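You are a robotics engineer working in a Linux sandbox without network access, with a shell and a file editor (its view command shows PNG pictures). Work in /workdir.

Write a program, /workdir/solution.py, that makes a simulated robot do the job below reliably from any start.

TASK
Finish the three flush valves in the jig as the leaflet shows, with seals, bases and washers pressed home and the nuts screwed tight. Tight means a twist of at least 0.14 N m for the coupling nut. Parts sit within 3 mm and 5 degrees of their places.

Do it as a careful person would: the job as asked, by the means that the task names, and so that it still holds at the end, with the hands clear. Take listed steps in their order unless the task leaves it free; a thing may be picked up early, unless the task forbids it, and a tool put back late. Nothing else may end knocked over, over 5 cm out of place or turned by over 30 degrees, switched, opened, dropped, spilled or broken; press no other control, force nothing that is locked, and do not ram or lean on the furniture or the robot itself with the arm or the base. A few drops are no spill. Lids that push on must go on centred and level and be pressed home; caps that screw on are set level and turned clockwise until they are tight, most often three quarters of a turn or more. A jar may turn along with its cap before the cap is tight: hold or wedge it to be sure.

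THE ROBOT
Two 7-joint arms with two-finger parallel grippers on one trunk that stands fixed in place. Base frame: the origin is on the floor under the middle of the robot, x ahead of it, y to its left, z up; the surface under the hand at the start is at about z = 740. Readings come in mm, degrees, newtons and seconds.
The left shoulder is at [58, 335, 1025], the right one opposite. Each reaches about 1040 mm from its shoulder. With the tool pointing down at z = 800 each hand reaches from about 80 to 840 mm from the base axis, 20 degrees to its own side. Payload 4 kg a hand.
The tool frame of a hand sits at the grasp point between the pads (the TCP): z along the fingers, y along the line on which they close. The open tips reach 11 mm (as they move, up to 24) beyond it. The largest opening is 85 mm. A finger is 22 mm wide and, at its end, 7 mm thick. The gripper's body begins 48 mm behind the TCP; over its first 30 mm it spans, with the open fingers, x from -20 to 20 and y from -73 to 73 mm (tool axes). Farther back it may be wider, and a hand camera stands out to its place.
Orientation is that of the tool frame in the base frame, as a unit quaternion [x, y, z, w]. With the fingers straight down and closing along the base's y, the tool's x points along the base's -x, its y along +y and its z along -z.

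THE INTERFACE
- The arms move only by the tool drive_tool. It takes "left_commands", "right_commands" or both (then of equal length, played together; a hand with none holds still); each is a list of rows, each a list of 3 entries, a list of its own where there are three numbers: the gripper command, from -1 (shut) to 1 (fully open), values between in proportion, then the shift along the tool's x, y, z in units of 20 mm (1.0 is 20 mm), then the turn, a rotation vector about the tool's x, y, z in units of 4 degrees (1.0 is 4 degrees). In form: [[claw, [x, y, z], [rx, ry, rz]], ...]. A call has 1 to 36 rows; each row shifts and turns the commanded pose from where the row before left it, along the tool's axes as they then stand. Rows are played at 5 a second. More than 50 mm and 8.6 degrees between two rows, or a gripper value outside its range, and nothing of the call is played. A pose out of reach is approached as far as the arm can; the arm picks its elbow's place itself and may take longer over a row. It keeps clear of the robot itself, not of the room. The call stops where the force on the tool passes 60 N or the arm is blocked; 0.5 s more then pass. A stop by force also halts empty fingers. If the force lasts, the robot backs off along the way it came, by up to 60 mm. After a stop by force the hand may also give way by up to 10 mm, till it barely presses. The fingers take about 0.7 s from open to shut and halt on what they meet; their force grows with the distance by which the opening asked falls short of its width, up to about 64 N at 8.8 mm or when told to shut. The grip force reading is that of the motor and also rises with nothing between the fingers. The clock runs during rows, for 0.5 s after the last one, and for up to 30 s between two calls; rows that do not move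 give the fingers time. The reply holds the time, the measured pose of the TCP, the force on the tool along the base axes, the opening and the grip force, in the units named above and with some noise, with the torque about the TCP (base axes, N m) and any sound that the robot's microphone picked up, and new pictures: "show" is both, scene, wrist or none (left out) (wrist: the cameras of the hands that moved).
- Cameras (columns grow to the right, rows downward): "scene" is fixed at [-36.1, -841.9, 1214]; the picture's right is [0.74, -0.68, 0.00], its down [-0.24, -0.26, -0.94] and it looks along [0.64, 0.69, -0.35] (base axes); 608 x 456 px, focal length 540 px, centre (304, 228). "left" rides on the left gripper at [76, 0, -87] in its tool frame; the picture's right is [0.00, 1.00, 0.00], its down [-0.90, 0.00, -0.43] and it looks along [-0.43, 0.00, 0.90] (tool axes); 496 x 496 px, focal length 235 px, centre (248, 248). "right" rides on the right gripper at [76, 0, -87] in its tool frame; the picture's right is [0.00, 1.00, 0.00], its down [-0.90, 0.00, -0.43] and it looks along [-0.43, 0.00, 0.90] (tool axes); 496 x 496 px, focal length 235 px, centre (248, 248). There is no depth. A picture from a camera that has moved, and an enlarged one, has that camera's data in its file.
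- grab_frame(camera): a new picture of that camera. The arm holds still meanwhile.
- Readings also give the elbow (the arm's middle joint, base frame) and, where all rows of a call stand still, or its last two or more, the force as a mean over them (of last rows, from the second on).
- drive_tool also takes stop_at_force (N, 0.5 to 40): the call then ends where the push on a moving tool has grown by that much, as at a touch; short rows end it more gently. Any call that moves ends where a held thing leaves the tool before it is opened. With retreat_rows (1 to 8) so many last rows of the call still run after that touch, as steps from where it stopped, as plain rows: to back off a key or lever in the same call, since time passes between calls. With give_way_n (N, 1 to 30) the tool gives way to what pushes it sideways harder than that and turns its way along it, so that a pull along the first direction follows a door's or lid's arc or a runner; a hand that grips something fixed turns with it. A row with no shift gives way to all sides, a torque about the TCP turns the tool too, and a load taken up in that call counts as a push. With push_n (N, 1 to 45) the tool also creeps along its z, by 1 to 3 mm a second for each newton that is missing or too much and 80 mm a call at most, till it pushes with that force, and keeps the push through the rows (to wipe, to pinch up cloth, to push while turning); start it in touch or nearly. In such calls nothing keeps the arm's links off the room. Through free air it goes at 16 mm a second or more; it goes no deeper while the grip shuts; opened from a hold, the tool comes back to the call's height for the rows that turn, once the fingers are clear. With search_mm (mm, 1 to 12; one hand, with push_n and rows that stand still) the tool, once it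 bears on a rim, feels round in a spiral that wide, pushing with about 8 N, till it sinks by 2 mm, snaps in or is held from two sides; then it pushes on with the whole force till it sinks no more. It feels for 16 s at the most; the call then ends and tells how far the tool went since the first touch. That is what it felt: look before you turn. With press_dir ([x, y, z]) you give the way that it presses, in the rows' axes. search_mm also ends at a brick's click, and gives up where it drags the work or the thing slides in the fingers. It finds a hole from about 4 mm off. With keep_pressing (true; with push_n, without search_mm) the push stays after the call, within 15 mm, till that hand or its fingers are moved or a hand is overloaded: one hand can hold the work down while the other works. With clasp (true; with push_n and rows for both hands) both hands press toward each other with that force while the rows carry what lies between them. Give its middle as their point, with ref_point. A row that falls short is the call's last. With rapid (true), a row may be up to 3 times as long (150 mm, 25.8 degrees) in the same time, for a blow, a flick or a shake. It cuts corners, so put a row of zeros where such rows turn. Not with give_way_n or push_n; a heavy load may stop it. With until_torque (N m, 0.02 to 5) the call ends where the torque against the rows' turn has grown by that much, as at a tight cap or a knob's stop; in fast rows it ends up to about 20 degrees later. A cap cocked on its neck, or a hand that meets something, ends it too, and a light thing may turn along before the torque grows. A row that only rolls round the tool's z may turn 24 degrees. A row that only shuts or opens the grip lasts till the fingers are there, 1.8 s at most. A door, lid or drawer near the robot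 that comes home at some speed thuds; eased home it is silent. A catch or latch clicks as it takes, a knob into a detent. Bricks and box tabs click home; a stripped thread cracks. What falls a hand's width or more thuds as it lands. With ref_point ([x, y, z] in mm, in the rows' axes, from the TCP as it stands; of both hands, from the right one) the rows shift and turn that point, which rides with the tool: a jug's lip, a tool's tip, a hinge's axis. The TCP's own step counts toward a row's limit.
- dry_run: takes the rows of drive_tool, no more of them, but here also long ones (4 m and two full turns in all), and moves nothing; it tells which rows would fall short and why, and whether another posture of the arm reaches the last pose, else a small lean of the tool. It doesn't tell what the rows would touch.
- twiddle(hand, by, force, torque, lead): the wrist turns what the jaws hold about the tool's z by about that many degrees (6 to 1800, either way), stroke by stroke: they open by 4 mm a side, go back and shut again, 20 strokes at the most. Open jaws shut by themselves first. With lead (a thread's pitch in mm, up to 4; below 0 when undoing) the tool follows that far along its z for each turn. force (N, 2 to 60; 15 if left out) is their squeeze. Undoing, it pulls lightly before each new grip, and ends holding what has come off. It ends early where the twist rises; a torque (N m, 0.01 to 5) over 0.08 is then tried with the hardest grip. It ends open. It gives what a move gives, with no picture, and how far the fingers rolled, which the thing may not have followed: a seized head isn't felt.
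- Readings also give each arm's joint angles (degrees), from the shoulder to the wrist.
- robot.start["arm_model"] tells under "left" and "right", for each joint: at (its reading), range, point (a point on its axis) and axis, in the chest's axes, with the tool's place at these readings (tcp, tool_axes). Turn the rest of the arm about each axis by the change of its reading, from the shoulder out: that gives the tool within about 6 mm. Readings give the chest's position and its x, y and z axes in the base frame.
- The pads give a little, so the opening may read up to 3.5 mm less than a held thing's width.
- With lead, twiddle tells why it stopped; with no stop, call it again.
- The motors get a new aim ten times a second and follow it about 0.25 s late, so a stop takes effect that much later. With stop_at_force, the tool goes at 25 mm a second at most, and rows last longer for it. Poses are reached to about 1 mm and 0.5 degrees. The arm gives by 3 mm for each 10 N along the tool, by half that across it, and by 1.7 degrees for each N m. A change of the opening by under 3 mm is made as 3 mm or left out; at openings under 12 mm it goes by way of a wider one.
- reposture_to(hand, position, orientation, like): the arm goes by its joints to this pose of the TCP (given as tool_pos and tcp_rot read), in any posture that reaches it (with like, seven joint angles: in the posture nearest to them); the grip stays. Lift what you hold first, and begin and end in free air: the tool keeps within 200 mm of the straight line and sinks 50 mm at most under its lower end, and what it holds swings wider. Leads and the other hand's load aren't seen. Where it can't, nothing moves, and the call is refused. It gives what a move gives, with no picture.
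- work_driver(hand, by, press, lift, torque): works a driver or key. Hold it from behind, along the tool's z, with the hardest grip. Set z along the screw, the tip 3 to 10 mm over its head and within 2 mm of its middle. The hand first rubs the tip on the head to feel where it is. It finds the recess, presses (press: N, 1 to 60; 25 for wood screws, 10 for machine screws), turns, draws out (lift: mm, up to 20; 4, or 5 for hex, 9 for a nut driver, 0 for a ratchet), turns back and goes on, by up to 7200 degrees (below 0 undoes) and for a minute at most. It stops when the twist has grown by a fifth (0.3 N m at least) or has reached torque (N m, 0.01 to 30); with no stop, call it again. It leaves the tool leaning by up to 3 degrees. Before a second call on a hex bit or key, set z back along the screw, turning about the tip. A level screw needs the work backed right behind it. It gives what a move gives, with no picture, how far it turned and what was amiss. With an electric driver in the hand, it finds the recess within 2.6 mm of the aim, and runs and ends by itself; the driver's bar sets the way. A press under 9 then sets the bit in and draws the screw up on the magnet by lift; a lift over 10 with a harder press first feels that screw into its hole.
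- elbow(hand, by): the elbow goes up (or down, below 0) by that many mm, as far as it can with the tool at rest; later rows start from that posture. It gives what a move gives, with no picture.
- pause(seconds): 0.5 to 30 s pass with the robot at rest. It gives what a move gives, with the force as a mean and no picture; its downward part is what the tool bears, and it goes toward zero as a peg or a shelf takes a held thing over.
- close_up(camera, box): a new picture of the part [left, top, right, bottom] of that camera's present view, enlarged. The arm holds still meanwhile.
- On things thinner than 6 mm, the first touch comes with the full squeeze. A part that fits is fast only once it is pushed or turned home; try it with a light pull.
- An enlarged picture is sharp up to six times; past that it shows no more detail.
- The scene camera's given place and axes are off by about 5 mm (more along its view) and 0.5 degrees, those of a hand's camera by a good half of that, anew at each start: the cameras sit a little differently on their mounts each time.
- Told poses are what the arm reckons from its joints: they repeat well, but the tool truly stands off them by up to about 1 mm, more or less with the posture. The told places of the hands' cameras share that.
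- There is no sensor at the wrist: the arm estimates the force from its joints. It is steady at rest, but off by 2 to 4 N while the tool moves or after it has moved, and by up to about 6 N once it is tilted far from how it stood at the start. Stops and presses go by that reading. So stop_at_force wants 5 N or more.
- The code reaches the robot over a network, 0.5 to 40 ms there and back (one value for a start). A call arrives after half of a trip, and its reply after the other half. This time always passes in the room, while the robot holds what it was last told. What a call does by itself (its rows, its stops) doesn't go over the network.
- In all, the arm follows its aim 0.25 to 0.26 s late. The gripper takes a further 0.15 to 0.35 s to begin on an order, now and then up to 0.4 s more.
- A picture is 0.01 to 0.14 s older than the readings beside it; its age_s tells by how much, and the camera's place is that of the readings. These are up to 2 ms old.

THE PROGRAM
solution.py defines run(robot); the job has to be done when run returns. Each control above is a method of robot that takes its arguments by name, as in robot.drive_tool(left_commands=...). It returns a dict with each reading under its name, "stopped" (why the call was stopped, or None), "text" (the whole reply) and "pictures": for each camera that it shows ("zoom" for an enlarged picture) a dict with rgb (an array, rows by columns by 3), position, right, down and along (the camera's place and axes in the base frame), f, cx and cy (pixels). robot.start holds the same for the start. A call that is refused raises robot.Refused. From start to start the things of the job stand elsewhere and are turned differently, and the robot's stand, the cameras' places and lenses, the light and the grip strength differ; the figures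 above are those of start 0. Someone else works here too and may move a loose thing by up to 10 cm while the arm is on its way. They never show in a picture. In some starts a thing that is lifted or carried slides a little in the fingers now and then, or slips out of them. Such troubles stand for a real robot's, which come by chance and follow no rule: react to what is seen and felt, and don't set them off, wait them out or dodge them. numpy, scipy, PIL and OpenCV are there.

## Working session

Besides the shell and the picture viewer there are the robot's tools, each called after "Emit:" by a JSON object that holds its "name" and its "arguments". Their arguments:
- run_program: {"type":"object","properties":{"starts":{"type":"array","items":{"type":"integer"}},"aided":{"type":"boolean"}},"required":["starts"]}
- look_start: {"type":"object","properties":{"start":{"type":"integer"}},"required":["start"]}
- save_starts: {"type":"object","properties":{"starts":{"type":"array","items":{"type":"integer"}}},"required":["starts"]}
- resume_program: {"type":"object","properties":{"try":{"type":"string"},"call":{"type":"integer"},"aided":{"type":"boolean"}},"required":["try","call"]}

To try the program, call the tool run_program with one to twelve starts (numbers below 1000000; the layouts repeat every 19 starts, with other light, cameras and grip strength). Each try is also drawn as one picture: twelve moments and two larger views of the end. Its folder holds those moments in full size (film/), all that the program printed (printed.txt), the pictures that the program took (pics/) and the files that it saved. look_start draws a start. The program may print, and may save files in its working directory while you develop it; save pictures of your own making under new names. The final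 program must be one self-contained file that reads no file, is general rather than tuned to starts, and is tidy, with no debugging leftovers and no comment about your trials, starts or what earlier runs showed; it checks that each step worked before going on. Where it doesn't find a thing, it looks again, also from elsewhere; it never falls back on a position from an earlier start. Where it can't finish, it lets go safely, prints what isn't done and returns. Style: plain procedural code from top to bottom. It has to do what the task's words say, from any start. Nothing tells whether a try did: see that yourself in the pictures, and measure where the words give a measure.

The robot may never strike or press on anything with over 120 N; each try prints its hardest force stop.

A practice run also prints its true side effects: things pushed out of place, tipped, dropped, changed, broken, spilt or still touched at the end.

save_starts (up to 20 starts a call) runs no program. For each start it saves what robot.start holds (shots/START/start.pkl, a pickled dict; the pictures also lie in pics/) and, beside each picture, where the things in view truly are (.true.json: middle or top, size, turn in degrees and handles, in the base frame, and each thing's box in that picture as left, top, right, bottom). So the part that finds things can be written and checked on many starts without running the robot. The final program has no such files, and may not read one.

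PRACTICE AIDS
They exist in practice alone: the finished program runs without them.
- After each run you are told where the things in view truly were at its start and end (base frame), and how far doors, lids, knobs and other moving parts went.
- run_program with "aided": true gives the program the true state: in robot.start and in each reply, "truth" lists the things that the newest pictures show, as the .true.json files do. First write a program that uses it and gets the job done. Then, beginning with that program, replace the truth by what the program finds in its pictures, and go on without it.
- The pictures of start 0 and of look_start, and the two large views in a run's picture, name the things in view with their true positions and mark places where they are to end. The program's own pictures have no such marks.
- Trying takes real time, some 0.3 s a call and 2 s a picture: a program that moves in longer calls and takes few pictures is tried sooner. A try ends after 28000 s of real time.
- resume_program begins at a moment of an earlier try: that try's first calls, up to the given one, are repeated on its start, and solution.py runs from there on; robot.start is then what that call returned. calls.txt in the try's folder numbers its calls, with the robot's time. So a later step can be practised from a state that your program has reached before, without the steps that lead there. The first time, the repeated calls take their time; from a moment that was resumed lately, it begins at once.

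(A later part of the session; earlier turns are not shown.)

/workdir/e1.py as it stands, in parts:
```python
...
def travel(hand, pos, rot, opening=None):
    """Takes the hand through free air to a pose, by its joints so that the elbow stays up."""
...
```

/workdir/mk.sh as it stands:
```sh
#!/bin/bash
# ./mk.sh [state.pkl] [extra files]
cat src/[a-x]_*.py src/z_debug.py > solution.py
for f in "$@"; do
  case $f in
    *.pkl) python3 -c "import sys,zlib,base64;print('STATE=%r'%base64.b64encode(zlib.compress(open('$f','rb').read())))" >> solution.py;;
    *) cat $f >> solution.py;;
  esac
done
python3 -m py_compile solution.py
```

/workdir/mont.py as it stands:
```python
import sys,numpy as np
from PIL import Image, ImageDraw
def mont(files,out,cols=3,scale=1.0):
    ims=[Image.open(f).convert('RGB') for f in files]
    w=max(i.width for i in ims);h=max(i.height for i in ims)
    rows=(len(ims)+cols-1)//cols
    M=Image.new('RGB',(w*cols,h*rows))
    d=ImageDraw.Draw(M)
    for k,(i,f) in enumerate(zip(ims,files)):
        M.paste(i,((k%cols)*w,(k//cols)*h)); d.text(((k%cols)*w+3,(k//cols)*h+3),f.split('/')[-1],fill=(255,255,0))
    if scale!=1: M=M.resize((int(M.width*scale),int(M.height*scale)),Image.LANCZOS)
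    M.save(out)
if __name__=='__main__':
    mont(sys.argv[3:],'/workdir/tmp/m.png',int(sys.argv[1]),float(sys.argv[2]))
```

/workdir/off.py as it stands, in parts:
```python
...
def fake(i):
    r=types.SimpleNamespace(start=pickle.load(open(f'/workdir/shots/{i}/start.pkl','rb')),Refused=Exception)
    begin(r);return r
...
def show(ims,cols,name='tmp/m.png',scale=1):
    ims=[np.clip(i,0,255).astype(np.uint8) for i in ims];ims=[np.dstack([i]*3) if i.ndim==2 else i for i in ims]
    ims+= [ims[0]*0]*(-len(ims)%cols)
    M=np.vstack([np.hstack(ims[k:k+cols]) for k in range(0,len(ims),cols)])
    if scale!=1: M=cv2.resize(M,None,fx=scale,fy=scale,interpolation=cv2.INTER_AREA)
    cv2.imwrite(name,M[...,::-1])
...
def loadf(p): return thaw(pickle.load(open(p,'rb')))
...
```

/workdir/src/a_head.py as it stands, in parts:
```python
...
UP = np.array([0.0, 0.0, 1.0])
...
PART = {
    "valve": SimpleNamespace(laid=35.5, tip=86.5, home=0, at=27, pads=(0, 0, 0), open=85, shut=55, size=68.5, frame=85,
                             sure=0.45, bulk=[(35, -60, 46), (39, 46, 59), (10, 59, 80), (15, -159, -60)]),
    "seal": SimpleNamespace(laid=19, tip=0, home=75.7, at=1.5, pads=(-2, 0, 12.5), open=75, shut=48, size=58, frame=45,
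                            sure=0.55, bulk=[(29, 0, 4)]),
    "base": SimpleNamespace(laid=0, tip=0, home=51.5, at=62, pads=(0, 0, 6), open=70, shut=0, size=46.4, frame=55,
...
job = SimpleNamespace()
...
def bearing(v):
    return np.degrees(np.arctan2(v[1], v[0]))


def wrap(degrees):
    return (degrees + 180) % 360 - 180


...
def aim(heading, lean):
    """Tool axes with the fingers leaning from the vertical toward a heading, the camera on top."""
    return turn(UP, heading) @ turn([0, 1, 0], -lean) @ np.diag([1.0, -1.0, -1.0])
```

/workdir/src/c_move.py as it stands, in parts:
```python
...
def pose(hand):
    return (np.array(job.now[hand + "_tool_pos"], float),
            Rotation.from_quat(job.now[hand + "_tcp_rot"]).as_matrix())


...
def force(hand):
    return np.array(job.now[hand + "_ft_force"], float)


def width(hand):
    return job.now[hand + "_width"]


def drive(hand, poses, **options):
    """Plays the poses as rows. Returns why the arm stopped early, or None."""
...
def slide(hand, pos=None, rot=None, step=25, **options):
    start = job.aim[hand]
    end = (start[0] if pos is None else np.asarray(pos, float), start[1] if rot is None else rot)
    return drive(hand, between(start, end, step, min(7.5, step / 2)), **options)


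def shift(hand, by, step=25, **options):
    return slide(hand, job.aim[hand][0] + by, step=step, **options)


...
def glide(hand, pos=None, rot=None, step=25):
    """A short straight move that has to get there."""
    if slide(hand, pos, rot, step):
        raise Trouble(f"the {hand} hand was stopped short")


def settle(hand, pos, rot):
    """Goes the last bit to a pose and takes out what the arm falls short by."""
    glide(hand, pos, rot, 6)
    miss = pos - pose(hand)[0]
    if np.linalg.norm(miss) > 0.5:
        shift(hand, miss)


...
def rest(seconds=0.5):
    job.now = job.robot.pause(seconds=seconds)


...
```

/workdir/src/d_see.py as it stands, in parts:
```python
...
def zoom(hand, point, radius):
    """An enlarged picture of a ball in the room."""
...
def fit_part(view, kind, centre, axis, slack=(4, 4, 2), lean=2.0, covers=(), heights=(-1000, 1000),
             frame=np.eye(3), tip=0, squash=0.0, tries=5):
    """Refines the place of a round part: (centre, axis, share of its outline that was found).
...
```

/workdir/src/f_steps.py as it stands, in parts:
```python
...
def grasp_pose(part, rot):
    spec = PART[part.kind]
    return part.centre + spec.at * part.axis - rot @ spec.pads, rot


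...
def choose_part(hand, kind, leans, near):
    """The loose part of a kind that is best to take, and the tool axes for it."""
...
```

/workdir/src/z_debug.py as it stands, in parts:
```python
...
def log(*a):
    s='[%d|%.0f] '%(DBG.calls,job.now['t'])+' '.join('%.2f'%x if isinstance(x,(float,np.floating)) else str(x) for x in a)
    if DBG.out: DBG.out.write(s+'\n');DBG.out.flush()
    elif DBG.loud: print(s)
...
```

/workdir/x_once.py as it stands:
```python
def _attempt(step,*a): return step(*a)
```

```bash
cd /workdir && grep "TEST\|bars\|fit washer" runs/040_start41/log.txt | sed 's/fit washer.*TRUTH/   /' | cut -c1-120
```

```text
[326|583] bars 86.80
[332|595]     err [-0.8  0.6 -0.1] tilt 0 yaw -93.0
[337|601] TEST rel 0 dz 0 (57.4, 1.2) 57.40 0.90 [ 0.2 -0.2  0.1]
[341|604]     err [-0.5 -0.2  0. ] tilt 0 yaw -93.0
[346|610] TEST rel 0 dz 0 (62.7, 24.9) 63.80 29.70 [ 0.4  0.5 -0.7]
[350|613]     err [-0.6  0.4 -0.1] tilt 0 yaw -93.0
[355|619] TEST rel -16 dz 0 (57.4, 1.5) 57.40 1.60 [-0.1  1.  -0.3]
[359|623]     err [-0.7  0.6 -0.1] tilt 0 yaw -93.0
[364|629] TEST rel -16 dz -1.50 (62.7, 25.8) 63.10 23.90 [ 0.8  1.3 -0.4]
[368|632]     err [-0.5  0.3  0.2] tilt 0 yaw -94.0
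[373|638] TEST rel 0 dz 0.80 (57.8, 1.4) 57.80 1.50 [-0.2 -0.4  0.1]
[377|641]     err [-0.6  0.5 -0. ] tilt 0 yaw -94.0
[381|646] TEST rel -2 dz 0 (61.9, 15.4) 63.80 28.50 [-0.2  0.1  0.2]
[385|649]     err [-1.1  0.1 -0. ] tilt 0 yaw -94.0
[390|656] TEST rel 2 dz 0 (63.8, 33.2) 63.80 32.10 [-0.6 -0.5 -0.1]
[394|659]     err [-0.5  0.4 -0.2] tilt 0 yaw -94.0
[399|665] TEST rel -4 dz 0 (57.4, 1.0) 57.40 1.30 [-0.6 -0.4  0.3]
[403|668]     err [-1.2 -0.2 -0.2] tilt 0 yaw -93.0
[408|675] TEST rel 4 dz 0 (63.5, 25.4) 63.50 26.80 [-0.6  0.2 -0.2]
[412|678]     err [-0.3  0.6 -0.1] tilt 0 yaw -93.0
[417|684] TEST rel -8 dz 0 (57.4, 1.2) 57.40 1.80 [0.8 0.1 0.3]
[421|687]     err [-0.3 -0.2 -0. ] tilt 0 yaw -93.0
[426|694] TEST rel -11 dz 0 (55.1, 1.5) 55.50 2.10 [ 0.6 -1.   0.3]
[430|697]     err [-0.4 -0.4  0.1] tilt 0 yaw -93.0
[435|703] TEST rel -15 dz 0 (55.5, 1.4) 55.50 1.50 [ 0.2 -0.5 -0.3]
[439|706]     err [-0.6 -0.1 -0.1] tilt 0 yaw -93.0
[444|712] TEST rel -22.50 dz 0 (62.7, 18.1) 63.80 25.80 [ 0.  -0.5 -0.1]
[448|716]     err [-1.2  0.2 -0.1] tilt 0 yaw -93.0
[452|721] TEST rel -30 dz 0 (57.8, 2.3) 57.80 2.70 [ 0.1 -0.7  0.6]
[456|725]     err [-1.  -0.3  0.1] tilt 0 yaw -92.0
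[461|732] TEST rel 0 dz 0 (63.8, 31.6) 63.80 31.80 [-0.  -0.9  0. ]
[465|734]     err [-0.5  0.5 -0.1] tilt 0 yaw -92.0
[470|741] TEST rel 0 dz -1 (63.8, 26.2) 63.80 26.40 [ 0.7  0.2 -0.6]
[474|744]     err [-1.3 -0.3 -0.1] tilt 0 yaw -92.0
[479|751] TEST rel -8 dz -1.50 (57.4, 1.4) 62.70 24.00 [ 0.7  0.3 -0.2]
```

```bash
cd /workdir && ls runs/040_start41/pics | head -8; python3 mont.py 3 0.9 $(ls runs/040_start41/pics/*.png | sed -n '4p;5p;8p')
```

```text
371_zoom.json
371_zoom.png
377_zoom.json
377_zoom.png
386_zoom.json
386_zoom.png
396_zoom.json
396_zoom.png
```

View /workdir/tmp/m.png

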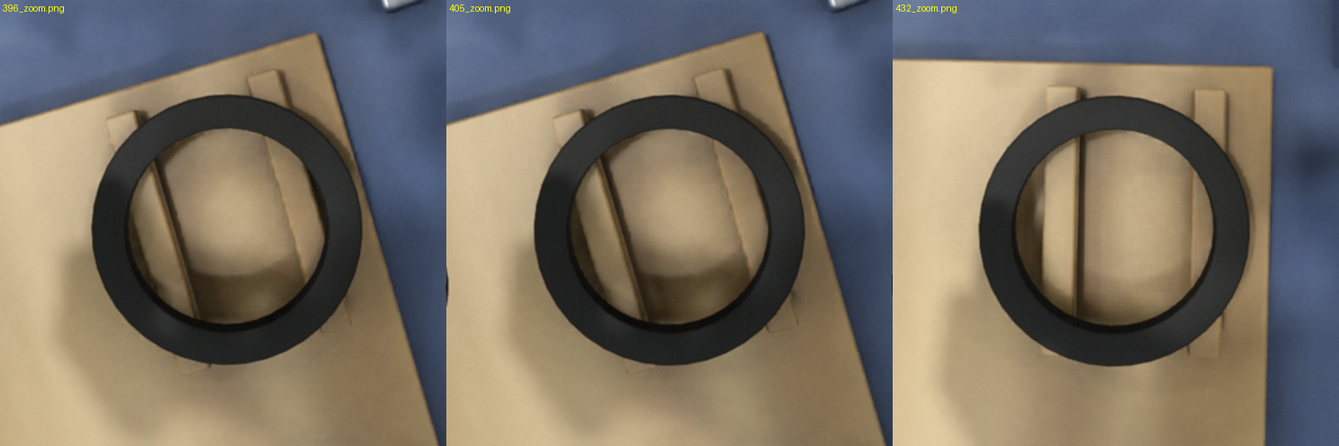

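```bash
cd /workdir && grep "fit washer\|>>" runs/040_start41/log.txt | sed 's/axis.*TRUTH.*//' | cut -c1-150 | head -30; grep -n "head pan\|stops so far" src/z_debug.py
```

```text
[332|595] fit washer [ 385.2 -164.4  755.9] moved [-1.  -0.9 -0.1] 
[341|604] fit washer [ 384.5 -164.2  756. ] moved [-0.8  0.2  0.1] 
[350|613] fit washer [ 384.4 -164.6  755.9] moved [-0.1 -0.4 -0.2] 
[359|623] fit washer [ 383.3 -164.4  755.9] moved [-1.1  0.2  0. ] 
[368|632] fit washer [ 382.5 -164.7  756.2] moved [-0.8 -0.3  0.3] 
[377|641] fit washer [ 381.4 -164.5  756. ] moved [-1.1  0.1 -0.3] 
[385|649] fit washer [ 379.9 -164.9  756. ] moved [-1.5 -0.4 -0. ] 
[394|659] fit washer [ 378.5 -164.6  755.8] moved [-1.4  0.3 -0.1] 
[403|668] fit washer [ 376.8 -164.2  755.8] moved [-1.7  0.4 -0. ] 
[412|678] fit washer [ 375.7 -164.4  755.9] moved [-1.1 -0.3  0.1] 
[421|687] fit washer [ 375.7 -164.2  756. ] moved [0.  0.3 0. ] 
[430|697] fit washer [ 375.6 -164.4  756.1] moved [-0.1 -0.2  0.2] 
[439|706] fit washer [ 375.4 -164.1  755.9] moved [-0.2  0.3 -0.3] 
[448|716] fit washer [ 374.8 -164.8  755.9] moved [-0.6 -0.7  0.1] 
[456|725] fit washer [ 375.  -164.3  756.1] moved [0.2 0.4 0.1] 
[465|734] fit washer [ 373.5 -164.5  755.9] moved [-1.5 -0.2 -0.1] 
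[474|744] fit washer [ 373.7 -165.3  755.9] moved [ 0.2 -0.8 -0.1] 
```

```bash
cd /workdir && cat > x2.py <<'E'
def fit_push(stack,kind):
    hand='right';spec=PART[kind]
    part,rot=choose_part(hand,kind,{25:0},stack.centre)
    b=bearing(job.bars[:,0]);b=min((wrap(b),wrap(b+180)),key=lambda x:abs(x-90))
    W=lambda:'%.1f/%.0f(%.0f)'%(width(hand),job.now['right_finger_force'],force(hand)[2])
    for rel,dz,push in [(0,1.5,1),(-16,0,1),(-8,1,1),(0,-0.5,0),(0,-0.5,0),(-12,-1,0),(12,-1,0),(-16,-1,0),(0,2.5,0)]:
        rot=aim(b+rel,25)
        pos=grasp_pose(part,rot)[0]
        if np.linalg.norm(pose(hand)[0]-pos)>80: travel(hand,pos+45*UP,rot,78)
        else: glide(hand,pos+45*UP,rot)
        rest()
        view=zoom(hand,part.centre,53)
        part.centre,_,s=fit_part(view,kind,part.centre,UP,(7,7,1),0.2)
        pos=grasp_pose(part,rot)[0]+dz*UP
        settle(hand,pos+25*UP,rot);slide(hand,pos,rot,5,stop_at_force=9)
        o=[W()];_g(hand,56.5);o+=[W(),'z%.1f'%(pose(hand)[0]-pos)[2]];rest();o.append(W())
        for k in range(3*push):
            if width(hand)<60: shift(hand,-UP);rest();o.append('down '+W())
        shift(hand,8*UP,4);rest();o.append('up '+W());shift(hand,-7*UP,4);o.append('back '+W())
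        log('TEST rel',rel,'dz',dz,*o)
        _g(hand,78)
    raise SystemError
def _g(hand,o):
    job.opening[hand]=o;drive(hand,[job.aim[hand]])
E
./mk.sh runs/038_start41/state_326.pkl x_once.py x2.py
```

```text
(no output)
```

Emit:
{"name": "resume_program", "arguments": {"try": "038_start41", "call": 326}}

```text
start 41: the program ran to its end; ended at 710 s after 120 calls; force stops 0; side effects: none; picture: runs/041_start41/film.png
truly, at the start (base frame, mm): unsealed flush valve middle [449.0, 485.0, 776.0], turned -91.0 degrees; unsealed flush valve middle [461.0, 374.0, 776.0], turned -88.0 degrees; unsealed flush valve middle [473.0, 263.0, 776.0], turned -85.0 degrees; orange seal middle [296.0, -160.0, 761.0], turned -93.0 degrees; valve base middle [620.0, -61.0, 782.0], turned 29.0 degrees; rubber washer middle [386.0, -165.0, 759.0], turned -93.0 degrees; coupling nut middle [324.0, -16.0, 750.0], turned 51.0 degrees; orange seal middle [291.0, -268.0, 761.0], turned -93.0 degrees; valve base middle [620.0, -222.0, 782.0], turned 22.0 degrees; rubber washer middle [381.0, -272.0, 759.0], turned -93.0 degrees; coupling nut middle [509.0, -203.0, 750.0], turned 75.0 degrees; orange seal middle [285.0, -376.0, 761.0], turned -93.0 degrees; valve base middle [662.0, -362.0, 782.0], turned -34.0 degrees; rubber washer middle [375.0, -380.0, 759.0], turned -93.0 degrees; coupling nut middle [535.0, -400.0, 750.0], turned 104.0 degrees; unsealed valve stem middle [461.0, 262.0, 775.0], slid to -0.0 (shut 0.0, open -32.0)
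truly, at the end (base frame, mm): unsealed flush valve middle [500.0, 135.0, 909.0], turned -179.0 degrees; unsealed flush valve middle [500.0, 30.0, 909.0], turned -179.0 degrees; unsealed flush valve middle [500.0, -75.0, 909.0], turned 178.0 degrees; valve base middle [500.0, 134.0, 1003.0], turned -76.0 degrees; rubber washer middle [375.0, -164.0, 759.0], turned -93.0 degrees; coupling nut middle [324.0, -16.0, 750.0], turned 51.0 degrees; valve base middle [501.0, 30.0, 1003.0], turned 29.0 degrees; coupling nut middle [509.0, -203.0, 750.0], turned 75.0 degrees; valve base middle [501.0, -75.0, 1003.0], turned -29.0 degrees; rubber washer middle [374.0, -379.0, 759.0], turned -92.0 degrees; coupling nut middle [535.0, -400.0, 750.0], turned 104.0 degrees; seal board middle [331.0, -270.0, 752.0], turned -92.0 degrees; unsealed valve stem middle [499.0, -75.0, 897.0], slid to -0.3 (shut 0.0, open -32.0); unsealed valve stem middle [500.0, 30.0, 896.0], slid to -0.3 (shut 0.0, open -32.0); unsealed valve stem middle [500.0, 135.0, 896.0], slid to -0.3 (shut 0.0, open -32.0); leaflet middle [761.0, 428.0, 873.0], turned -97.0 degrees
truly, parts that move: unsealed valve stem slides from 0 (shut) to -32 (open) mm: -0 at the start, -0.3 to -0 on the way, -0.3 at the end
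CRASH SystemError() fit_push
steps done 9 real 126 s
```

```bash
cd /workdir && grep "TEST\|fit washer" runs/041_start41/log.txt | sed 's/axis.*//' | cut -c1-190
```

```text
[332|595] fit washer [ 385.2 -164.3  756. ] moved [-1.  -0.8 -0. ] 
[342|605] TEST rel 0 dz 1.50 78.7/0(-1) 57.4/1(0) z0.7 57.4/2(0) down 63.5/31(-2) up 63.8/31(-1) back 63.8/32(-1)
[346|608] fit washer [ 384.9 -164.7  756. ] moved [-0.3 -0.4  0.1] 
[356|619] TEST rel -16 dz 0 77.9/0(-1) 54.7/1(-0) z0.1 54.7/2(-0) down 63.1/28(-0) up 63.5/27(-0) back 63.5/27(0)
[360|622] fit washer [ 384.4 -165.   756. ] moved [-0.5 -0.3 -0.1] 
[374|637] TEST rel -8 dz 1 77.9/0(1) 57.8/1(0) z0.9 57.8/1(0) down 57.8/1(1) down 57.4/1(0) down 57.4/1(0) up 56.6/1(-1) back 56.6/1(-2)
[378|640] fit washer [ 383.1 -164.6  756. ] moved [-1.4  0.4 -0. ] 
[386|649] TEST rel 0 dz -0.50 77.9/0(0) 57.4/1(0) z0.3 57.4/2(0) up 57.4/0(-0) back 57.4/1(-0)
[390|652] fit washer [ 381.3 -164.2  756.1] moved [-1.8  0.4  0.1] 
[398|660] TEST rel 0 dz -0.50 77.9/0(0) 63.1/27(0) z0.0 63.8/29(0) up 63.8/29(-0) back 63.8/29(-2)
[402|664] fit washer [ 379.3 -164.6  756.2] moved [-2.  -0.4  0.1] 
[410|672] TEST rel -12 dz -1 78.7/0(-0) 57.4/1(1) z0.4 57.4/2(1) up 57.4/1(0) back 57.4/1(-0)
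[414|676] fit washer [ 378.2 -164.5  755.7] moved [-1.   0.1 -0.5] 
[422|685] TEST rel 12 dz -1 77.9/0(1) 55.5/2(2) z0.8 55.5/2(2) up 55.5/1(-1) back 55.5/1(1)
[426|688] fit washer [ 376.7 -164.3  755.8] moved [-1.5  0.1  0.1] 
[434|697] TEST rel -16 dz -1 78.3/0(-0) 57.4/2(1) z0.5 57.4/2(1) up 56.6/1(-1) back 56.6/1(-1)
[438|701] fit washer [ 375.4 -164.3  756.1] moved [-1.3  0.   0.3] 
[445|709] TEST rel 0 dz 2.50 78.7/0(-1) 57.4/2(-0) z0.3 57.4/2(-0) up 57.4/1(-1) back 57.4/1(-0)
```

```bash
cd /workdir && cp -r src tmp/src_038 && for f in runs/03[68]_*/log.txt; do grep -m1 "stock " $f | tr ' ' '\n' | grep -c "(" ; done | tr '\n' ' '; echo; ls runs/037_start10/v*.pkl; grep "stock\|TROUBLE\| far washer" runs/037_start10/log.txt | tail -22 | cut -c1-150; cat off.py | head -60; grep "thud" runs/031_start1/log.txt | head -3
```

```text
15 15 15 15 15 15 15 15 15 15 15 15 15 15 15 15 15 15 15 15 15 15 15 15 
runs/037_start10/v360.pkl
runs/037_start10/v403.pkl
runs/037_start10/v444.pkl
runs/037_start10/v491.pkl
runs/037_start10/v509.pkl
runs/037_start10/v530.pkl
runs/037_start10/v548.pkl
runs/037_start10/v569.pkl
runs/037_start10/v587.pkl
[360|638]  far washer [ 380.4 -319.2  756. ] moved [-1.6 -0.2 -0. ] axis [-0.  0.] share 0.99  
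[360|638]  far washer [ 376.4 -426.5  756. ] moved [-1.6 -3.5 -0. ] axis [-0. -0.] share 0.98  
[360|638]  far washer [ 384.2 -212.   756. ] moved [-1.8 -1.  -0. ] axis [-0.  0.] share 0.94  
[360|638] stock n(380,-22) n(623,-189) n(777,-363) w(380,-319) w(376,-427) w(384,-212)
[403|705]  far washer [ 380.1 -319.2  756. ] moved [-1.9 -0.2 -0. ] axis [-0.  0.] share 0.99  
[403|705]  far washer [ 376.2 -426.5  756. ] moved [-1.8  0.5 -0. ] axis [-0. -0.] share 1.00  
[403|705] stock n(380,-22) n(623,-189) n(777,-363) w(380,-319) w(376,-426)
[444|769]  far washer [ 376.5 -427.   756. ] moved [-1.5 -0.  -0. ] axis [0. 0.] share 1.00  
[444|769] stock n(380,-22) n(623,-189) n(777,-363) w(376,-427)
[466|803] TROUBLE the washer does not go onto the right valve
[469|806] TROUBLE the washer cannot be made out in the right hand
[491|841] stock n(625,-190) n(779,-365) n(381,-24)
[509|875] stock n(625,-189) n(780,-365) n(380,-23)
[509|875] TROUBLE no washer can be found within reach
[530|912] stock n(625,-190) n(779,-365) n(380,-24)
[548|944] stock n(625,-189) n(779,-365) n(380,-23)
[548|944] TROUBLE no washer can be found within reach
[569|981] stock n(625,-190) n(779,-365) n(381,-24)
[587|1013] stock n(625,-189) n(780,-365) n(381,-22)
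[587|1013] TROUBLE no washer can be found within reach
import pickle,glob,types
src=''.join(open(f).read() for f in sorted(glob.glob('/workdir/src/[a-z]_*.py')))
exec(src,globals())
def fake(i):
    r=types.SimpleNamespace(start=pickle.load(open(f'/workdir/shots/{i}/start.pkl','rb')),Refused=Exception)
    begin(r);return r
def load_views(path):
    vs=[SimpleNamespace(**d) for d in pickle.load(open(path,'rb'))]
    for v in vs: v.rgb=v.rgb.astype(np.float32);v.tone=cv2.GaussianBlur(16*np.sqrt(v.rgb),(0,0),0.8)
    return vs
def show(ims,cols,name='tmp/m.png',scale=1):
    ims=[np.clip(i,0,255).astype(np.uint8) for i in ims];ims=[np.dstack([i]*3) if i.ndim==2 else i for i in ims]
    ims+= [ims[0]*0]*(-len(ims)%cols)
    M=np.vstack([np.hstack(ims[k:k+cols]) for k in range(0,len(ims),cols)])
    if scale!=1: M=cv2.resize(M,None,fx=scale,fy=scale,interpolation=cv2.INTER_AREA)
    cv2.imwrite(name,M[...,::-1])
def thaw(o):
    if isinstance(o,dict) and 'png' in o:
        v=SimpleNamespace(**{k:x for k,x in o.items() if k!='png'});v.rgb=cv2.imdecode(o['png'],1).astype(np.float32);v.tone=cv2.GaussianBlur(16*np.sqrt(v.rgb),(0,0),0.8);return v
    if isinstance(o,list): return [thaw(x) for x in o]
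    return o
def loadf(p): return thaw(pickle.load(open(p,'rb')))
def over(v,kind,c,a,step=4,col=(255,0,0)):
    im=v.rgb.astype(np.uint8).copy()
    for u,w in project(v,contour(kind,c,a,v.eye,step)[0]):
        if abs(u)<3000 and abs(w)<3000: cv2.circle(im,(int((u-.5)*16),int((w-.5)*16)),16,col,-1,cv2.LINE_AA,4)
    return im
def load_state(path):
    calls,skip,start,state=pickle.load(open(path,'rb'));vars(job).update(state);job.now=dict(job.robot.start)
    for h in HANDS: put(h,*job.aim[h])
def put(h,p,R,w=None):
    m,q,e=posture(h,np.array(p,float),R);job.now[h+'_tool_pos']=list(p);job.now[h+'_tcp_rot']=Rotation.from_matrix(R).as_quat();job.now[h+'_elbow']=e;job.now[h+'_joint angles']=q
    if w: job.now[h+'_width']=w
def move_jig(x,y):
    d=np.array([x,y,740])-job.stacks[1].cup['left']
    for s in job.stacks:
        s.cup={h:s.cup['left']+d for h in HANDS};s.centre=s.cup['left']+VALVE_HEIGHT*UP;s.axis=UP
    for n in ('jig','cups','leaflet'): job.solids[n]=[(m+d,r,h) for m,r,h in job.solids[n]]
    job.solids['walls']=[(m+d,r,h) for m,r,h in job.solids['walls']]
    note_solids()
import json
JIG={0:(650,80),1:(500,30),2:(600,30),3:(500,30),4:(600,80),5:(500,30),6:(550,130),7:(550,-20),8:(600,-20),9:(500,130),10:(500,30),11:(550,-70),12:(500,-20),13:(600,30),14:(500,-70),15:(650,30),16:(650,30),17:(550,30),18:(550,30)}
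def picview(path,hand,w=85):
    d=json.load(open(path[:-4]+'.json'));d={k:np.array(v) if isinstance(v,list) else v for k,v in d.items()}
    d['rgb']=cv2.imread(path)[...,::-1]
    A=np.column_stack([d[k] for k in('right','down','along')]);R=Rotation.from_matrix(A@CAMERA_AXES.T).as_matrix()
    job.now=dict(job.now);job.now[hand+'_tool_pos']=d['position']-R@CAMERA_PLACE;job.now[hand+'_tcp_rot']=Rotation.from_matrix(R).as_quat();job.now[hand+'_width']=w
    return view_of(hand,d)
def draw(v,pts,s=2,gamma=0.6,col=(255,0,0),crop=None):
    im=cv2.resize((255*(v.rgb/255)**gamma).astype(np.uint8),None,fx=s,fy=s,interpolation=cv2.INTER_CUBIC)
    for u,w in project(v,pts)*s:
        if abs(u)<5000 and abs(w)<5000: cv2.circle(im,(int((u-.5)*16),int((w-.5)*16)),16,col,-1,cv2.LINE_AA,4)
    return im if crop is None else im[crop[1]*s:crop[3]*s,crop[0]*s:crop[2]*s]
```

```bash
cd /workdir && cat > t1.py <<'E'
exec(open('off.py').read());fake(10)
vs=loadf('runs/037_start10/v491.pkl')
show([v.rgb for v in vs],4,scale=0.7)
E
python3 t1.py
```

```text
(no output)
```

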